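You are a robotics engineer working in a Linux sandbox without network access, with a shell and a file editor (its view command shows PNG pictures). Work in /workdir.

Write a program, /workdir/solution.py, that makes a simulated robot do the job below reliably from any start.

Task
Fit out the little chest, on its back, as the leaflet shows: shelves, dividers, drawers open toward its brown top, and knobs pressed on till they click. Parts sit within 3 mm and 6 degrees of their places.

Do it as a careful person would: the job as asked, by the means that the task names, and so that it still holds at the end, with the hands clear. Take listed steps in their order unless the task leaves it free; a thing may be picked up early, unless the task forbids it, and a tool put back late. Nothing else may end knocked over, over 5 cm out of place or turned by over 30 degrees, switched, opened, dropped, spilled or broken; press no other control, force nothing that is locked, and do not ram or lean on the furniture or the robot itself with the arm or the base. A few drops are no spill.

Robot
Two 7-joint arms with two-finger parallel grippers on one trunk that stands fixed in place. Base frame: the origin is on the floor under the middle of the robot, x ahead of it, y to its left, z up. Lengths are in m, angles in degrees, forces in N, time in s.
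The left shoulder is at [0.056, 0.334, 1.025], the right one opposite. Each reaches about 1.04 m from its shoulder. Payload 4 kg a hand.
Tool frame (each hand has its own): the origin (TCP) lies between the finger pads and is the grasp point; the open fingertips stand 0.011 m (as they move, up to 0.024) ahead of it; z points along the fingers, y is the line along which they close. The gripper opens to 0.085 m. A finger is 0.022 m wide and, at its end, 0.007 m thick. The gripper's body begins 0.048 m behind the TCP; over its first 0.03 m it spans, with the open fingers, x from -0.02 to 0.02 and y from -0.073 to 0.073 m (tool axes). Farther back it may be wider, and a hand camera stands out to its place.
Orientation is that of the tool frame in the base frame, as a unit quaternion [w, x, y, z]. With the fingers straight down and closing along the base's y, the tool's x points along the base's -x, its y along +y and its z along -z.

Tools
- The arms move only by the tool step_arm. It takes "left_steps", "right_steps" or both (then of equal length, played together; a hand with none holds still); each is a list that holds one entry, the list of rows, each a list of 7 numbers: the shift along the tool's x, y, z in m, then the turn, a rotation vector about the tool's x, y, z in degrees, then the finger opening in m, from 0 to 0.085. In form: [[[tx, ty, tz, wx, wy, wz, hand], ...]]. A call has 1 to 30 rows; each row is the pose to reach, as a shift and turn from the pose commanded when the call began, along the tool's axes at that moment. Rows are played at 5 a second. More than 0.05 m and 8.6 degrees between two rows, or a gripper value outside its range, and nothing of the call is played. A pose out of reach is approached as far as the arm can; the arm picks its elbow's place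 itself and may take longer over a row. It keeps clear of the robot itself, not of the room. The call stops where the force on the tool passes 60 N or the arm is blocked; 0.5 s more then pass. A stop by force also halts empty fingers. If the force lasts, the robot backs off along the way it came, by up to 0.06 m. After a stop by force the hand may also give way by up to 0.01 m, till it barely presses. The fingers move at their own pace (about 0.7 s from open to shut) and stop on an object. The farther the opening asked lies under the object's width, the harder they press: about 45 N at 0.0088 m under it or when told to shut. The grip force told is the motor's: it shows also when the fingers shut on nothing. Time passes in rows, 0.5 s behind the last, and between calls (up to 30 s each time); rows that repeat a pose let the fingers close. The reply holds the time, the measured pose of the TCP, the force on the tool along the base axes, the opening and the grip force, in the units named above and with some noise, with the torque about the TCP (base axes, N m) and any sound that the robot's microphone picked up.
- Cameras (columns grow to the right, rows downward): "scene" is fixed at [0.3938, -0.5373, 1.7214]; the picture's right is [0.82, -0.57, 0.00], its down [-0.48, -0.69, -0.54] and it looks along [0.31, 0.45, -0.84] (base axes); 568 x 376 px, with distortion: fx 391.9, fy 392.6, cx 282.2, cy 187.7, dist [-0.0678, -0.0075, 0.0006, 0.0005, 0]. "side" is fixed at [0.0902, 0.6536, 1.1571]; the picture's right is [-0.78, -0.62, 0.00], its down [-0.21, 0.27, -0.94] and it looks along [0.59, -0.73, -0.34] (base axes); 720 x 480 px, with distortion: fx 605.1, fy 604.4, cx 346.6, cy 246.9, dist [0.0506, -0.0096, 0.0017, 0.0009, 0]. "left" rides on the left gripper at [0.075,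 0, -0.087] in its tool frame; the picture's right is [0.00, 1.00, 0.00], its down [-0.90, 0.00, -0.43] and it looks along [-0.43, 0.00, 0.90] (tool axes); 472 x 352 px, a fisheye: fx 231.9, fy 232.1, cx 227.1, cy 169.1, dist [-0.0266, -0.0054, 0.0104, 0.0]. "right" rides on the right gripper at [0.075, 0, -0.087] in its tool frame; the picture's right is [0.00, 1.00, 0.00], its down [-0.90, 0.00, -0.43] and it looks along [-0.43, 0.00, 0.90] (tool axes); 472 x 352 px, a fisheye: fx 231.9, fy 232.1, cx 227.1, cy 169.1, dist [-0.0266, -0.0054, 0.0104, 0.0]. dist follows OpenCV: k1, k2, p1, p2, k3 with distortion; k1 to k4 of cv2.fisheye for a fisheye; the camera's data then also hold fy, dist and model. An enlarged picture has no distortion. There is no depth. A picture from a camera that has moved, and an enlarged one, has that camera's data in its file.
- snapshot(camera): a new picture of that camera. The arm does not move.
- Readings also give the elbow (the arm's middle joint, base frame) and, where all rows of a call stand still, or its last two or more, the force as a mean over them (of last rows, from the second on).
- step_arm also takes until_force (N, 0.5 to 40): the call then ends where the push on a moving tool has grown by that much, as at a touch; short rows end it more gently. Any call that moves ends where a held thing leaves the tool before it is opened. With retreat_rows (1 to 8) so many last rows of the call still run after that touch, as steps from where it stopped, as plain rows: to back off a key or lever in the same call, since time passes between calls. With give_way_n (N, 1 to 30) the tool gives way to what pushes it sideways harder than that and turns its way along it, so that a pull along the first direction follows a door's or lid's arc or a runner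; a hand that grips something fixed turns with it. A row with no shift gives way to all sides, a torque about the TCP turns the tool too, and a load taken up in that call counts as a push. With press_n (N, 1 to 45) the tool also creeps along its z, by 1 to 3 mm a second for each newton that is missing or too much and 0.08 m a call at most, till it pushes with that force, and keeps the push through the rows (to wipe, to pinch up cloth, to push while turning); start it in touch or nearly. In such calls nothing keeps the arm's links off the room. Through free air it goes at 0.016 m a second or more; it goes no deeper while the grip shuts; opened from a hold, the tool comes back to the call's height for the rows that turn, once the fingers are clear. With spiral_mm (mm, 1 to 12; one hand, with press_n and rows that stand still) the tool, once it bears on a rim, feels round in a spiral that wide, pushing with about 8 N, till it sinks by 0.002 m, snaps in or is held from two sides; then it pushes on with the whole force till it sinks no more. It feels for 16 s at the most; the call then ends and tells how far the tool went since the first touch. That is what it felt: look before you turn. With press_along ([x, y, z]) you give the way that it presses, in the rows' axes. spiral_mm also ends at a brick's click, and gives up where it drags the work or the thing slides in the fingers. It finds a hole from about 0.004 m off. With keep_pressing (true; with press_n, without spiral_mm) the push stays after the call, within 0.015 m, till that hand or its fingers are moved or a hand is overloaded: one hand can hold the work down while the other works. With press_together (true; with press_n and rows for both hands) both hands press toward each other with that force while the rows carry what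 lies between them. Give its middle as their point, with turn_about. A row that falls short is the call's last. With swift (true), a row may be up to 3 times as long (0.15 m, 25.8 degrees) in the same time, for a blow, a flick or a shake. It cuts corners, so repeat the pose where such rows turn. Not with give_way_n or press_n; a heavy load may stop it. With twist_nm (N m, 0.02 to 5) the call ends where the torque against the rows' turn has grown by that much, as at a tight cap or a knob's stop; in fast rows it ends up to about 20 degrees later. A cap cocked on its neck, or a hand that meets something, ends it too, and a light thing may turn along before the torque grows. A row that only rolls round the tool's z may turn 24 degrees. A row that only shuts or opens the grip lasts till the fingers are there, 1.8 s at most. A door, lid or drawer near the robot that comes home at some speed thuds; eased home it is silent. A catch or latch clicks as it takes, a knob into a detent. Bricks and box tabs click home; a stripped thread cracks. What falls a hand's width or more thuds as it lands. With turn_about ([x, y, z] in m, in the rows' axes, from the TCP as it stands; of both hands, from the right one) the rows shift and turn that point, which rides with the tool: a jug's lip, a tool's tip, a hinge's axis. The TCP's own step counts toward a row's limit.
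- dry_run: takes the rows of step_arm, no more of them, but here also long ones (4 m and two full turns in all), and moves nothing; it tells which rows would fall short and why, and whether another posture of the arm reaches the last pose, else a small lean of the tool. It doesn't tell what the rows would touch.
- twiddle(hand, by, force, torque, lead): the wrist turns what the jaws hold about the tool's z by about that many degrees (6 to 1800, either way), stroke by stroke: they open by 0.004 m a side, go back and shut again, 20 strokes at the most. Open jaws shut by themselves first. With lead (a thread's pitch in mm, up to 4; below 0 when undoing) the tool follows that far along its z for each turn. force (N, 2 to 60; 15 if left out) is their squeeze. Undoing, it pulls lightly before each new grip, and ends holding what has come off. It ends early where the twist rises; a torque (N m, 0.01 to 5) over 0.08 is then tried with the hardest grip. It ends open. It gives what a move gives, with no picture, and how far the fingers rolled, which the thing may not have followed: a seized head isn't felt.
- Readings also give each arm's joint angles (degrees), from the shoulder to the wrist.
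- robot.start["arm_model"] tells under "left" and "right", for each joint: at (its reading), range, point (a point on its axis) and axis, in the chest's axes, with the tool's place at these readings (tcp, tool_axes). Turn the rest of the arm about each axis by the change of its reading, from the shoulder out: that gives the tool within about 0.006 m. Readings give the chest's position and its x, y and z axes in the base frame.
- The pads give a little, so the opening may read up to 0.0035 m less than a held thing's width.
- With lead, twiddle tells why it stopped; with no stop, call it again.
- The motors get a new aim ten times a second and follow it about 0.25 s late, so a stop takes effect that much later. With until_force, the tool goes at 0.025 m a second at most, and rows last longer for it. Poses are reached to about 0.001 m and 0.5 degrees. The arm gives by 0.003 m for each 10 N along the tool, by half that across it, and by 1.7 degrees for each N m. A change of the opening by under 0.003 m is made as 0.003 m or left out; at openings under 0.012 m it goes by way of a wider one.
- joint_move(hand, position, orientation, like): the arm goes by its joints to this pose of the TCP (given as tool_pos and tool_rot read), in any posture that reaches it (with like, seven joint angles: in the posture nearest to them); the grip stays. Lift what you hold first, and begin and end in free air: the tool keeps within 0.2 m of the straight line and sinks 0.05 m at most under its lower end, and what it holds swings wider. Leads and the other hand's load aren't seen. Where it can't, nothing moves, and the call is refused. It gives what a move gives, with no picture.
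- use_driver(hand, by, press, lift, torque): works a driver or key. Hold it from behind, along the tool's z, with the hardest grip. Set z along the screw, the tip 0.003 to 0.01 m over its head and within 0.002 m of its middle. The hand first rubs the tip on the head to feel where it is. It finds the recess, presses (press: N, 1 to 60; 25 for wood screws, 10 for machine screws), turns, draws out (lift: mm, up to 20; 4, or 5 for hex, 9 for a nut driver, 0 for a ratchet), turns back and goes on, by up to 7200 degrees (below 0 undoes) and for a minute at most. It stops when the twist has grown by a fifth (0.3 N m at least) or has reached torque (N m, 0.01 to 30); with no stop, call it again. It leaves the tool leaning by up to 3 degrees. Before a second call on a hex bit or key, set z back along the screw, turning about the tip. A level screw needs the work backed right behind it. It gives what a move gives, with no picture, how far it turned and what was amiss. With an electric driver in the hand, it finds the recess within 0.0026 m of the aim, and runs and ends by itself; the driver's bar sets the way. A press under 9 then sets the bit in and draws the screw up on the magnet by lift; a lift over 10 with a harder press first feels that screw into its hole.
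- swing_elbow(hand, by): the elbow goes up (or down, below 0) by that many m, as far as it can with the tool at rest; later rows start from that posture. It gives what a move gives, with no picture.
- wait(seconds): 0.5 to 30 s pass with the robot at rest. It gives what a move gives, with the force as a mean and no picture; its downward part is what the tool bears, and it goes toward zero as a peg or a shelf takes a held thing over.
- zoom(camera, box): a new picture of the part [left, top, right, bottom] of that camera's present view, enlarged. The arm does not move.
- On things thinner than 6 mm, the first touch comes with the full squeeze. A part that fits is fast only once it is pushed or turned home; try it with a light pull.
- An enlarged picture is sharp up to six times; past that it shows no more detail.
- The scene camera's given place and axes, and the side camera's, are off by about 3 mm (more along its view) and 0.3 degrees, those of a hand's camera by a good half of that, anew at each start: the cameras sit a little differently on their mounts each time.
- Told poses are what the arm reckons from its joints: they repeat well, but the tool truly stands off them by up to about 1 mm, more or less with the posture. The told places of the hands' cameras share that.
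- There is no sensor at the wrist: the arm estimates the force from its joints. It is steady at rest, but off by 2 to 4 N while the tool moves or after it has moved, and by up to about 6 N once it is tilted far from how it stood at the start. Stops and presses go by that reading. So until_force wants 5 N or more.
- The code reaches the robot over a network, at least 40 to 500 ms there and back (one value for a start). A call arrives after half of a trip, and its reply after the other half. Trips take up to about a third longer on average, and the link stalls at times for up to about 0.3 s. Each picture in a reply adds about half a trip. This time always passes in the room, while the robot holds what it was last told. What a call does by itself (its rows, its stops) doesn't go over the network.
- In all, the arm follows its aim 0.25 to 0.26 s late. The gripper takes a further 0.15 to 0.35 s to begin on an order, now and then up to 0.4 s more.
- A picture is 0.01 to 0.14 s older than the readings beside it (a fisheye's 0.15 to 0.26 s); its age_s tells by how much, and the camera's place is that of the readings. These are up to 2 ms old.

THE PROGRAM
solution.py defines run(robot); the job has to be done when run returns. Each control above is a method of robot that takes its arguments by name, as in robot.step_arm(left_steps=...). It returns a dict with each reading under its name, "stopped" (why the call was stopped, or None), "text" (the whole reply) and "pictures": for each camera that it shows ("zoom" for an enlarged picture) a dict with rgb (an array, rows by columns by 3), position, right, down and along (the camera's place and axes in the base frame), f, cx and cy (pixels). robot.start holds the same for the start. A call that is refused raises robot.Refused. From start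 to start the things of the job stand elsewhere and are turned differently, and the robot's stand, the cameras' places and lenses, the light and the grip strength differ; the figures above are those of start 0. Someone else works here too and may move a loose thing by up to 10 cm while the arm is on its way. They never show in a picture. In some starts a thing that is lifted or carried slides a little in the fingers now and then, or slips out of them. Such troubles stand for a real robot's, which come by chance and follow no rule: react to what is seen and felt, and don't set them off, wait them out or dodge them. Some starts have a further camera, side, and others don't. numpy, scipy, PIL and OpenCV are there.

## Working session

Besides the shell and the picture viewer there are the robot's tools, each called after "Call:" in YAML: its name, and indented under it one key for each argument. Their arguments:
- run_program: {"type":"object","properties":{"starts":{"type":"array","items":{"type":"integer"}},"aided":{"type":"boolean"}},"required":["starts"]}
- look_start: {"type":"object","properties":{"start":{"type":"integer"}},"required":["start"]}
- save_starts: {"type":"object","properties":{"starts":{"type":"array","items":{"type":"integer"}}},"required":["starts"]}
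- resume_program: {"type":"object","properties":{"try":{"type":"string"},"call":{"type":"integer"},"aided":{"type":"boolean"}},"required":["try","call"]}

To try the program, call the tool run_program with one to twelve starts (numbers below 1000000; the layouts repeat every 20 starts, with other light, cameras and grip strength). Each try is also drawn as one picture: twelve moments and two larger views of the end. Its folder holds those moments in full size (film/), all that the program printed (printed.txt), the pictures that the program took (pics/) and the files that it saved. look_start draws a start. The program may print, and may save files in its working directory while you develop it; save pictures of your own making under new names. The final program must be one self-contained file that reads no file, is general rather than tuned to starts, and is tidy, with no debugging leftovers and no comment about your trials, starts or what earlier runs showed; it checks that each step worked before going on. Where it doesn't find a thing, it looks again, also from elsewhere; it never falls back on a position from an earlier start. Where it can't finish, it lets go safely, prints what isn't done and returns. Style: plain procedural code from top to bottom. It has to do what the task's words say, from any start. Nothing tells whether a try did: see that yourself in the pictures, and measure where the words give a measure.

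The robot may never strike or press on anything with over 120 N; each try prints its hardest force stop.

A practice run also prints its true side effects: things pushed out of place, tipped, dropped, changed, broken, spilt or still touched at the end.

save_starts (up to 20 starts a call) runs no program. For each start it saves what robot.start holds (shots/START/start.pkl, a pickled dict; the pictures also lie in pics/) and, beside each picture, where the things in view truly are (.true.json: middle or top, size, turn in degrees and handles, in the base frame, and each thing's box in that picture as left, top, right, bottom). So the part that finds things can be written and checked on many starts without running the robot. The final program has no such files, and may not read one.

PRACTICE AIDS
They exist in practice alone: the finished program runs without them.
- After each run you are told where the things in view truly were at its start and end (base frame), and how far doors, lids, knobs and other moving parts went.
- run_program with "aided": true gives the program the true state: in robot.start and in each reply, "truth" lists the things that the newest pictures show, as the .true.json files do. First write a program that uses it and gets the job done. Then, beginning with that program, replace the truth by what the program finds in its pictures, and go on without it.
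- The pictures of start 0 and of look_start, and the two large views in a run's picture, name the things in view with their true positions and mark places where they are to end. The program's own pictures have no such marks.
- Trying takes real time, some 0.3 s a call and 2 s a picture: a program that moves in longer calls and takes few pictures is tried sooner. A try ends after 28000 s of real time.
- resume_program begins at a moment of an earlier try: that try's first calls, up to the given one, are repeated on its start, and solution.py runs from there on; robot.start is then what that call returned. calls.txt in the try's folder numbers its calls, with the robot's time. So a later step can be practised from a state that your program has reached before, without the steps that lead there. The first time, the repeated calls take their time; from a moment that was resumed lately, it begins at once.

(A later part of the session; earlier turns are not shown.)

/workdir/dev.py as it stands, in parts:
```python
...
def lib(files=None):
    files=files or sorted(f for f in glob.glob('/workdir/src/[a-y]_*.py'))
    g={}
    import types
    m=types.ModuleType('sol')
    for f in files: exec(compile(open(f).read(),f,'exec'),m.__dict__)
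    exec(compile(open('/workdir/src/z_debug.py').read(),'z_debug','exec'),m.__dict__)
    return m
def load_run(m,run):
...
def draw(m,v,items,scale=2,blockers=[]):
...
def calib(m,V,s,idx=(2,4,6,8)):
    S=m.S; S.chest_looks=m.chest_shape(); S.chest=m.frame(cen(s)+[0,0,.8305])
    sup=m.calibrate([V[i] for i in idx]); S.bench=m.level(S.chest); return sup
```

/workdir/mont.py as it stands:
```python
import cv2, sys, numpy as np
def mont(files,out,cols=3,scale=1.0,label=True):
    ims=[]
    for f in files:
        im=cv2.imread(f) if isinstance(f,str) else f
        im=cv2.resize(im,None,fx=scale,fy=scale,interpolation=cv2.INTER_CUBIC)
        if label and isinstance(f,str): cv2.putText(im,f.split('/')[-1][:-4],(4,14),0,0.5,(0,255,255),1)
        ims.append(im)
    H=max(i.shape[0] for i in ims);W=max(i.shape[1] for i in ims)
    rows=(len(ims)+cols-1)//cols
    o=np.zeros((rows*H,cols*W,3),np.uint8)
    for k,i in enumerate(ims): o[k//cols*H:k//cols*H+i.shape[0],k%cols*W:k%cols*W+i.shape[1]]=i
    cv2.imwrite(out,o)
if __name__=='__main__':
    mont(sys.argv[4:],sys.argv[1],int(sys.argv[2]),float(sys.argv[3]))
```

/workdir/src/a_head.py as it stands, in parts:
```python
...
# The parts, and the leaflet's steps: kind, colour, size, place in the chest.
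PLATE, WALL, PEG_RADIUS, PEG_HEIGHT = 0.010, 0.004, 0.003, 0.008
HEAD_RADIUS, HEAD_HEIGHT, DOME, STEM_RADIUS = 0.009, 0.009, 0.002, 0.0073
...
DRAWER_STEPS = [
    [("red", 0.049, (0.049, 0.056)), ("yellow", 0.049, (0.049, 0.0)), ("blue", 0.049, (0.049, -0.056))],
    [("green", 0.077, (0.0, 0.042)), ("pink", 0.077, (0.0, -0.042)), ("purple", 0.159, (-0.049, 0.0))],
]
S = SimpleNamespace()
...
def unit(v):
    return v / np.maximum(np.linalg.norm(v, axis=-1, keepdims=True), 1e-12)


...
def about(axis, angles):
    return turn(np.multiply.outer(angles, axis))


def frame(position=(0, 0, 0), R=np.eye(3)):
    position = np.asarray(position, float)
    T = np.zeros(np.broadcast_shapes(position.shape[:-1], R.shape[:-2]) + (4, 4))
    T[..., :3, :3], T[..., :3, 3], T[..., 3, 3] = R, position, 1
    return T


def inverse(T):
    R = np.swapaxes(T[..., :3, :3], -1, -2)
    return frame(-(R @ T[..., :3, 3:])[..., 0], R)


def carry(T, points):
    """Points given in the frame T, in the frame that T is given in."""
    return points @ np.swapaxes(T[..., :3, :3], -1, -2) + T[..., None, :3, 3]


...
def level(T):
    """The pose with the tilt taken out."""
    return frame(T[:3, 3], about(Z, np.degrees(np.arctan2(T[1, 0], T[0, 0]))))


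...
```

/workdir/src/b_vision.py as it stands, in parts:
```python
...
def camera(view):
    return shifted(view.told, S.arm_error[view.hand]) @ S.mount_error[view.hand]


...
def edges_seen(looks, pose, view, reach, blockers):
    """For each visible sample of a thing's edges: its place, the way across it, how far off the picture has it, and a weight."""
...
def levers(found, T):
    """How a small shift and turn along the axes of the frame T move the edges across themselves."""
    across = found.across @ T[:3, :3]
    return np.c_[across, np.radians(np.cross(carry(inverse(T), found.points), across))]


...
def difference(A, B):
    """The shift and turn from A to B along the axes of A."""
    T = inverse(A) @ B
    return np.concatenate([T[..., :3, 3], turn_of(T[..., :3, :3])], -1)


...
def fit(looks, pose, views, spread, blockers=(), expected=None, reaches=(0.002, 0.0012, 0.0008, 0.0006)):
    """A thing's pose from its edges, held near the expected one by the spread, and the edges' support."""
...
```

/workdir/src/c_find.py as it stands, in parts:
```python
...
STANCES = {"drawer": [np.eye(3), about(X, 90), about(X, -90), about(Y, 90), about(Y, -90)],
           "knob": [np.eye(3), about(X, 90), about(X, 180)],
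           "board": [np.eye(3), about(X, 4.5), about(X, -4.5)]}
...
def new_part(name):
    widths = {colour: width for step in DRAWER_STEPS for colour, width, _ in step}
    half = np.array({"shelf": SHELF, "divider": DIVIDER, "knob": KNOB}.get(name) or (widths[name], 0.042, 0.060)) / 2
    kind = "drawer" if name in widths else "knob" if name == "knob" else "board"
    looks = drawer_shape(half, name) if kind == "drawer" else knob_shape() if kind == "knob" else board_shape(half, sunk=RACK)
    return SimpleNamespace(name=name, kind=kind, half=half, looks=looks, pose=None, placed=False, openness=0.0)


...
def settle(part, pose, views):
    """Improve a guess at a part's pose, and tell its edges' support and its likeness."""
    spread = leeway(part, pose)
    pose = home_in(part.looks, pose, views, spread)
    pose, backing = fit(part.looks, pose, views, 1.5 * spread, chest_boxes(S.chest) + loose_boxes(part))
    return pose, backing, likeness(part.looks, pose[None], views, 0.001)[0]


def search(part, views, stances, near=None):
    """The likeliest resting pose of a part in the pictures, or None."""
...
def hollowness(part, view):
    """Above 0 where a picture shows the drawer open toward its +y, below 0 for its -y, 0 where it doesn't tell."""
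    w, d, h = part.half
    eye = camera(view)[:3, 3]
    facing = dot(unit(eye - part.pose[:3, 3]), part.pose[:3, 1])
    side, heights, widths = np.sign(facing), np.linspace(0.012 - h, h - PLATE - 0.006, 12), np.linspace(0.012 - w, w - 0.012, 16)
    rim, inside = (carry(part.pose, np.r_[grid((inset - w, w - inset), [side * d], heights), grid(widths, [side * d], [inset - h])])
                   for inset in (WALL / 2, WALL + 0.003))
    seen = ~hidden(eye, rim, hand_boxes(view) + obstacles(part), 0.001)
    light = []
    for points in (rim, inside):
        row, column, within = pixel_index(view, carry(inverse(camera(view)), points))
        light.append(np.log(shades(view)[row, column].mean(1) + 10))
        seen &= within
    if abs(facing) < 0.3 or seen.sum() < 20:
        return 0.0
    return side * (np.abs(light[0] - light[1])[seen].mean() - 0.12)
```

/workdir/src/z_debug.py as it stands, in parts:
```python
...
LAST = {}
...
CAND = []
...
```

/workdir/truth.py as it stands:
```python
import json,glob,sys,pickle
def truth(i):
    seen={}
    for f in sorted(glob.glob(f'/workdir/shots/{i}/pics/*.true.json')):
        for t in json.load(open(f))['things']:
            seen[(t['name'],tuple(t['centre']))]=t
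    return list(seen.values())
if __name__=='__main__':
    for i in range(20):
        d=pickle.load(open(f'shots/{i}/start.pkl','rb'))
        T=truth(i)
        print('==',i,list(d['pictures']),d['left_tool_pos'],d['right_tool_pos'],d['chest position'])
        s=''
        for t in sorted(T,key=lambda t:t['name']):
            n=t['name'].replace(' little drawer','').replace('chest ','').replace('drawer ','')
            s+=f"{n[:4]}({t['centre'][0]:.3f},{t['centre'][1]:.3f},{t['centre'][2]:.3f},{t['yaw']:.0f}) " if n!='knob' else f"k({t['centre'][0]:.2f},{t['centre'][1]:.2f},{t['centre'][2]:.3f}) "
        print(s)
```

```bash
cd /workdir && sed -i 's/\[seen\].mean() - 0.12)/[seen].mean() - 0.19)/' src/c_find.py && sed -i 's/np.where(white \& (colour != "wood"), 0, -1))/np.where(white \& (colour != "wood"), 0.4, -1))/' src/b_vision.py && cat > /tmp/t.py <<'EOF'
import sys; sys.path.insert(0,'/workdir')
from dev import *
m=lib(); S=m.S; data=[]
for s in (16,17,11,12):
    V,d=load_run(m,f'006_start{s}'); calib(m,V,s); T=truth(s)
    for t in [t for t in T if 'little' in t['name'] and t['tilt']==0 and 'purple' not in t['name']]:
      name=t['name'].split()[0]; c=np.array(t['centre']); vs=[]
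      for v in V[10:22]:
        L=m.carry(m.inverse(m.camera(v)),c[None])[0]; u=L[:2]/L[2]*v.f+v.centre
        if np.abs(u-236).max()<45: vs.append(v)
      part=m.new_part(name); p=m.frame(c-[0,0,.004],m.about(m.Z,t['yaw']))
      ps=[m.settle(part,p,[v]) for v in vs]
      if len(vs)==2 and min(x[1] for x in ps)>.8: data.append((name,vs,[x[0] for x in ps],dict(S.mount_error),dict(S.arm_error),S.chest))
print(len(data))
for bev in (0.0005,0.001,0.0015,0.002,0.0025):
    m.BEVEL=bev; D=[];R=[];Zs=[];TT=[]
    for name,vs,ps,me,ae,ch in data:
        S.mount_error,S.arm_error=me,ae; part=m.new_part(name); q=[]
        for v,p in zip(vs,ps):
            q.append(m.fit(part.looks,p,[v],(.004,.004,.004,5,5,5))[0]); R.append(np.median(abs(m.LAST['res'])))
        D.append(m.difference(q[0],q[1])); Zs.append(q[0][2,3]-ch[2,3]); TT.append([m.difference(m.level(x),x)[3] for x in q])
    D=np.array(D)*[1e3,1e3,1e3,1,1,1]; print(bev,np.round(np.median(D,0),2),np.round(D.std(0),2),'res %.3f'%(np.mean(R)*1e3),'z %.2f'%(np.median(Zs)*1e3),np.round(np.median(TT,0),2))
name,vs,ps,me,ae,ch=data[2]; S.mount_error,S.arm_error=me,ae; m.BEVEL=.0005; part=m.new_part(name)
mont([draw(m,v,[(part.looks,p)],3.5)[350:1300,400:1250] for v,p in zip(vs,ps)],'v/a.png',2)
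EOF
python3 /tmp/t.py
```

```text
17
0.0005 [-0.04  2.83 -0.24 -0.95  0.   -0.03] [0.74 1.1  0.69 0.22 0.2  0.19] res 0.065 z -31.72 [ 0.45 -0.51]
0.001 [-0.06  1.98 -0.16 -1.09  0.04 -0.  ] [0.73 1.11 0.74 0.23 0.15 0.17] res 0.073 z -31.21 [ 0.49 -0.54]
0.0015 [-0.09  1.27  0.08 -1.19 -0.01  0.01] [0.75 1.18 0.8  0.44 0.16 0.16] res 0.076 z -30.76 [ 0.52 -0.59]
0.002 [-0.13  0.56  0.14 -1.21 -0.02 -0.  ] [0.75 1.19 0.96 0.46 0.2  0.15] res 0.087 z -30.34 [ 0.55 -0.61]
0.0025 [-0.15  0.07  0.44 -1.23  0.    0.  ] [0.76 1.19 1.16 0.64 0.35 0.2 ] res 0.105 z -29.98 [ 0.51 -0.7 ]
```

View /workdir/v/a.png

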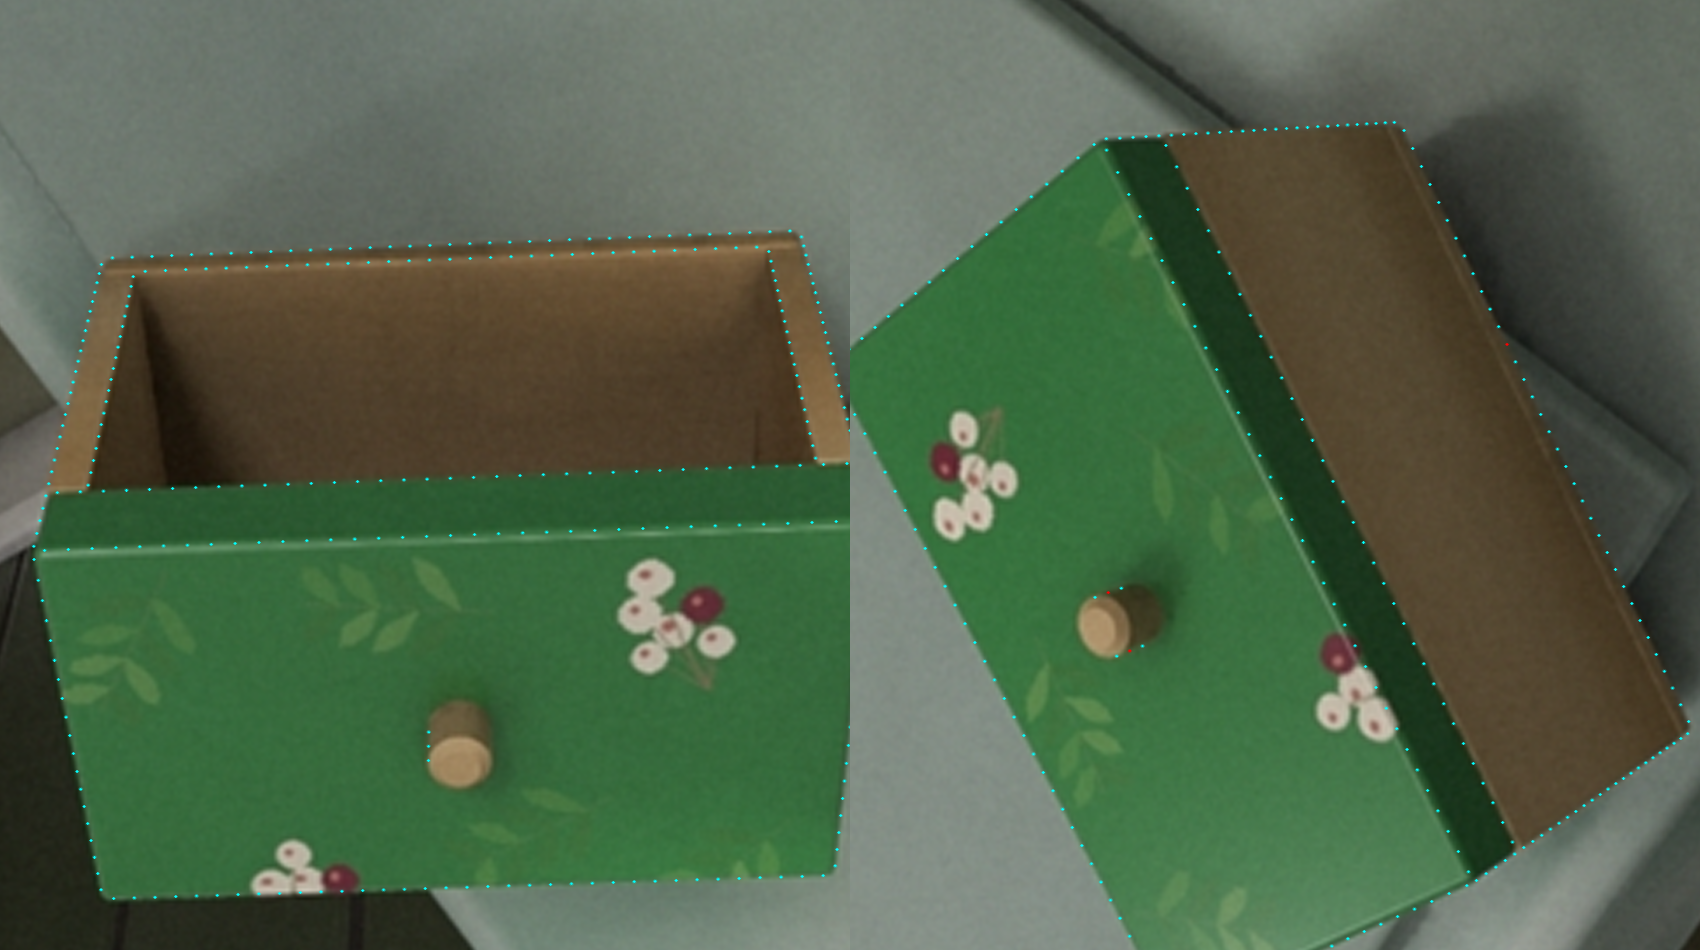

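```bash
cd /workdir && cat >> /tmp/t.py <<'EOF'
print('dims')
m.BEVEL=.0005
rows=[];N=len(data); names=['plate x','plate y','body x','body y','bottom','joint','inner x','inner z','topcrease']
A=[];b=[]
for k,(name,vs,ps,me,ae,ch) in enumerate(data):
    S.mount_error,S.arm_error=me,ae; part=m.new_part(name); w,d,h=part.half
    for j,(v,p) in enumerate(zip(vs,ps)):
        f=m.edges_seen(part.looks,p,v,.0006,[]); L=m.carry(m.inverse(p),f.points); a=f.across@p[:3,:3]; lev=m.levers(f,p)
        plate=L[:,2]>h-.0102; ex=(abs(L[:,0])>w-.001)*np.sign(L[:,0])*a[:,0]; ey=(abs(L[:,1])>d-.001)*np.sign(L[:,1])*a[:,1]
        inner=abs(abs(L[:,0])-w+.004)<1e-5
        cols=np.c_[ex*plate,ey*plate,ex*~plate,ey*~plate,(L[:,2]<.001-h)*-a[:,2],(abs(L[:,2]-h+.01)<1e-5)*a[:,2],inner*np.sign(L[:,0])*a[:,0],(abs(L[:,2]+h-.004)<1e-5)*a[:,2]]
        ok=(f.weight>.6)&(abs(f.offset)<.0005)&(L[:,2]<h+.0005)
        M=np.zeros((ok.sum(),12*N+8)); M[:,12*k+6*j:12*k+6*j+6]=lev[ok]; M[:,-8:]=cols[ok]
        A.append(M/.0003); b.append((f.offset-.3*f.bloom)[ok]/.0003)
        M=np.zeros((2,12*N+8)); M[0,12*k+6*j+3]=M[1,12*k+6*j+4]=1; A.append(M/.2); b.append(m.difference(p,m.level(p))[3:5]/.2)
    M=np.zeros((6,12*N+8)); M[:,12*k:12*k+6]=np.eye(6); M[:,12*k+6:12*k+12]=-np.eye(6); sg=np.array([.0006]*3+[.2]*3)
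    A.append(M/sg[:,None]); b.append(m.difference(ps[0],ps[1])/sg)
A=np.concatenate(A);b=np.concatenate(b);x=np.linalg.lstsq(A,b,rcond=None)[0]
print(dict(zip(names,np.round(x[-8:]*1e3,2))),np.round(np.sqrt(np.diag(np.linalg.inv(A.T@A)))[-8:]*1e3,2))
EOF
sed -i 's/^for bev in .*/for bev in ():/' /tmp/t.py; python3 /tmp/t.py
```

```text
17
dims
{'plate x': np.float64(-0.32), 'plate y': np.float64(-0.32), 'body x': np.float64(-0.24), 'body y': np.float64(-0.23), 'bottom': np.float64(0.33), 'joint': np.float64(-0.33), 'inner x': np.float64(-0.22), 'inner z': np.float64(-0.84)} [0.02 0.01 0.03 0.07 0.16 0.03 0.02 0.16]
```

```bash
cd /workdir && sed -i 's/("red", 0.049,/("red", 0.0485,/; s/("yellow", 0.049,/("yellow", 0.0485,/; s/("blue", 0.049,/("blue", 0.0485,/; s/("green", 0.077,/("green", 0.0765,/; s/("pink", 0.077,/("pink", 0.0765,/; s/("purple", 0.159,/("purple", 0.1587,/; s/PEG_HEIGHT = 0.010, 0.004/PEG_HEIGHT = 0.0102, 0.004/' src/a_head.py && sed -i 's/(widths\[name\], 0.042, 0.060)/(widths[name], 0.0415, 0.060)/' src/c_find.py && cat > /tmp/t.py <<'EOF'
import sys; sys.path.insert(0,'/workdir')
from dev import *
m=lib(); S=m.S; ims=[]
for s in (12,17,16,11):
    V,d=load_run(m,f'006_start{s}'); calib(m,V,s); T=truth(s); n=0
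    for t in [t for t in T if 'knob' in t['name']]:
      c=np.array(t['centre']); part=m.new_part('knob')
      for i,v in enumerate(V):
        if i<10: continue
        L=m.carry(m.inverse(m.camera(v)),c[None])[0]; u=L[:2]/L[2]*v.f+v.centre
        if np.abs(u-236).max()>200 or v.f/L[2]<2200: continue
        m.CAND.clear(); p=m.search(part,[v],m.STANCES['knob'],(c,0.02))
        print(s,i,'tilt',t['tilt'],'view %.0f'%np.degrees(np.arccos(m.unit(m.camera(v)[:3,3]-c)[2])),[(round(float(q[2,2]),1),round(float(b),2),round(float(l),2)) for _,q,b,l in m.CAND],None if p is None else (np.round((p[:3,3]-c)*1e3),round(float(p[2,2]),2)))
        if p is not None:
            k=0.017*v.f/L[2]; sc=140/k; im=draw(m,v,[(part.looks,p)],sc); im=cv2.copyMakeBorder(im,140,140,140,140,0); a,b=(u*sc).astype(int); ims.append(im[b:b+280,a:a+280])
mont(ims[:24],'v/a.png',6)
EOF
python3 /tmp/t.py
```

```text
12 22 tilt 90 view 20 [(0.0, 0.59, 0.7), (-1.0, 0.36, 0.88), (1.0, 0.46, 0.94), (-0.0, 0.7, 0.61), (0.1, 0.35, 0.52), (1.0, 0.44, 0.89)] (array([-0., -0., -0.]), -0.01)
12 23 tilt 0 view 20 [(-1.0, 0.55, 1.18), (1.0, 0.75, 1.19), (-0.3, 0.47, 0.71), (-0.3, 0.46, 0.71), (-0.0, 0.2, 0.48), (1.0, 0.78, 1.16)] (array([-1., -0.,  0.]), 1.0)
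12 12 tilt 0 view 37 [(-0.2, 0.32, 0.26), (-0.2, 0.27, 0.12), (0.2, 0.36, 0.25), (-1.0, 0.34, 0.01), (1.0, 0.31, -0.03), (-1.0, 0.43, -0.15)] None
12 13 tilt 0 view 20 [(-1.0, 0.56, 1.07), (1.0, 0.69, 1.03), (-0.2, 0.45, 0.59), (-0.2, 0.43, 0.55), (-0.2, 0.28, 0.53), (1.0, 0.79, 1.06)] (array([-0., -0.,  0.]), 1.0)
17 16 tilt 0 view 20 [(-1.0, 0.55, 0.97), (1.0, 0.69, 1.0), (0.0, 0.31, 0.62), (0.1, 0.27, 0.55), (-0.1, 0.22, 0.54), (1.0, 0.68, 1.0)] (array([-2., -2., -6.]), 1.0)
17 22 tilt 0 view 19 [(1.0, 0.78, 1.08), (-1.0, 0.5, 1.02), (-0.0, 0.28, 0.57), (0.0, 0.31, 0.55), (0.0, 0.25, 0.52), (1.0, 0.75, 1.09)] (array([ 0.,  2., -1.]), 1.0)
17 23 tilt 0 view 16 [(-1.0, 0.61, 1.13), (1.0, 0.85, 1.22), (0.0, 0.26, 0.58), (0.1, 0.29, 0.56), (-0.0, 0.2, 0.58), (1.0, 0.83, 1.21)] (array([ 0.,  0., -2.]), 1.0)
17 12 tilt 0 view 36 [(1.0, 0.73, 1.07), (-1.0, 0.41, 1.05), (-0.0, 0.47, 0.74), (-0.1, 0.42, 0.66), (-0.3, 0.37, 0.83), (1.0, 0.72, 1.06)] (array([-0.,  1., -0.]), 1.0)
17 13 tilt 0 view 37 [(-1.0, 0.44, 0.72), (1.0, 0.74, 0.72), (-0.0, 0.39, 0.5), (0.0, 0.31, 0.51), (0.0, 0.44, 0.52), (-1.0, 0.46, 0.58)] (array([-0.,  1., -1.]), 1.0)
16 22 tilt 0 view 17 [(-1.0, 0.57, 1.11), (1.0, 0.72, 1.16), (0.2, 0.31, 0.78), (-0.0, 0.27, 0.51), (-0.0, 0.28, 0.49), (1.0, 0.77, 1.14)] (array([ 1., -1., -1.]), 1.0)
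16 23 tilt 0 view 15 [(-1.0, 0.59, 1.21), (1.0, 0.76, 1.26), (-0.1, 0.25, 0.59), (0.1, 0.22, 0.61), (0.0, 0.3, 0.56), (1.0, 0.74, 1.26)] (array([ 1., -1., -1.]), 1.0)
11 22 tilt 0 view 17 [(-1.0, 0.56, 1.12), (1.0, 0.8, 1.19), (-0.1, 0.32, 0.58), (-0.1, 0.32, 0.58), (0.1, 0.34, 0.57), (1.0, 0.8, 1.17)] (array([-0.,  0.,  1.]), 1.0)
11 23 tilt 0 view 17 [(-1.0, 0.56, 1.14), (1.0, 0.81, 1.21), (0.1, 0.25, 0.54), (-0.3, 0.41, 0.6), (-0.1, 0.24, 0.59), (-1.0, 0.52, 1.11)] (array([-0., -0.,  2.]), 1.0)
```

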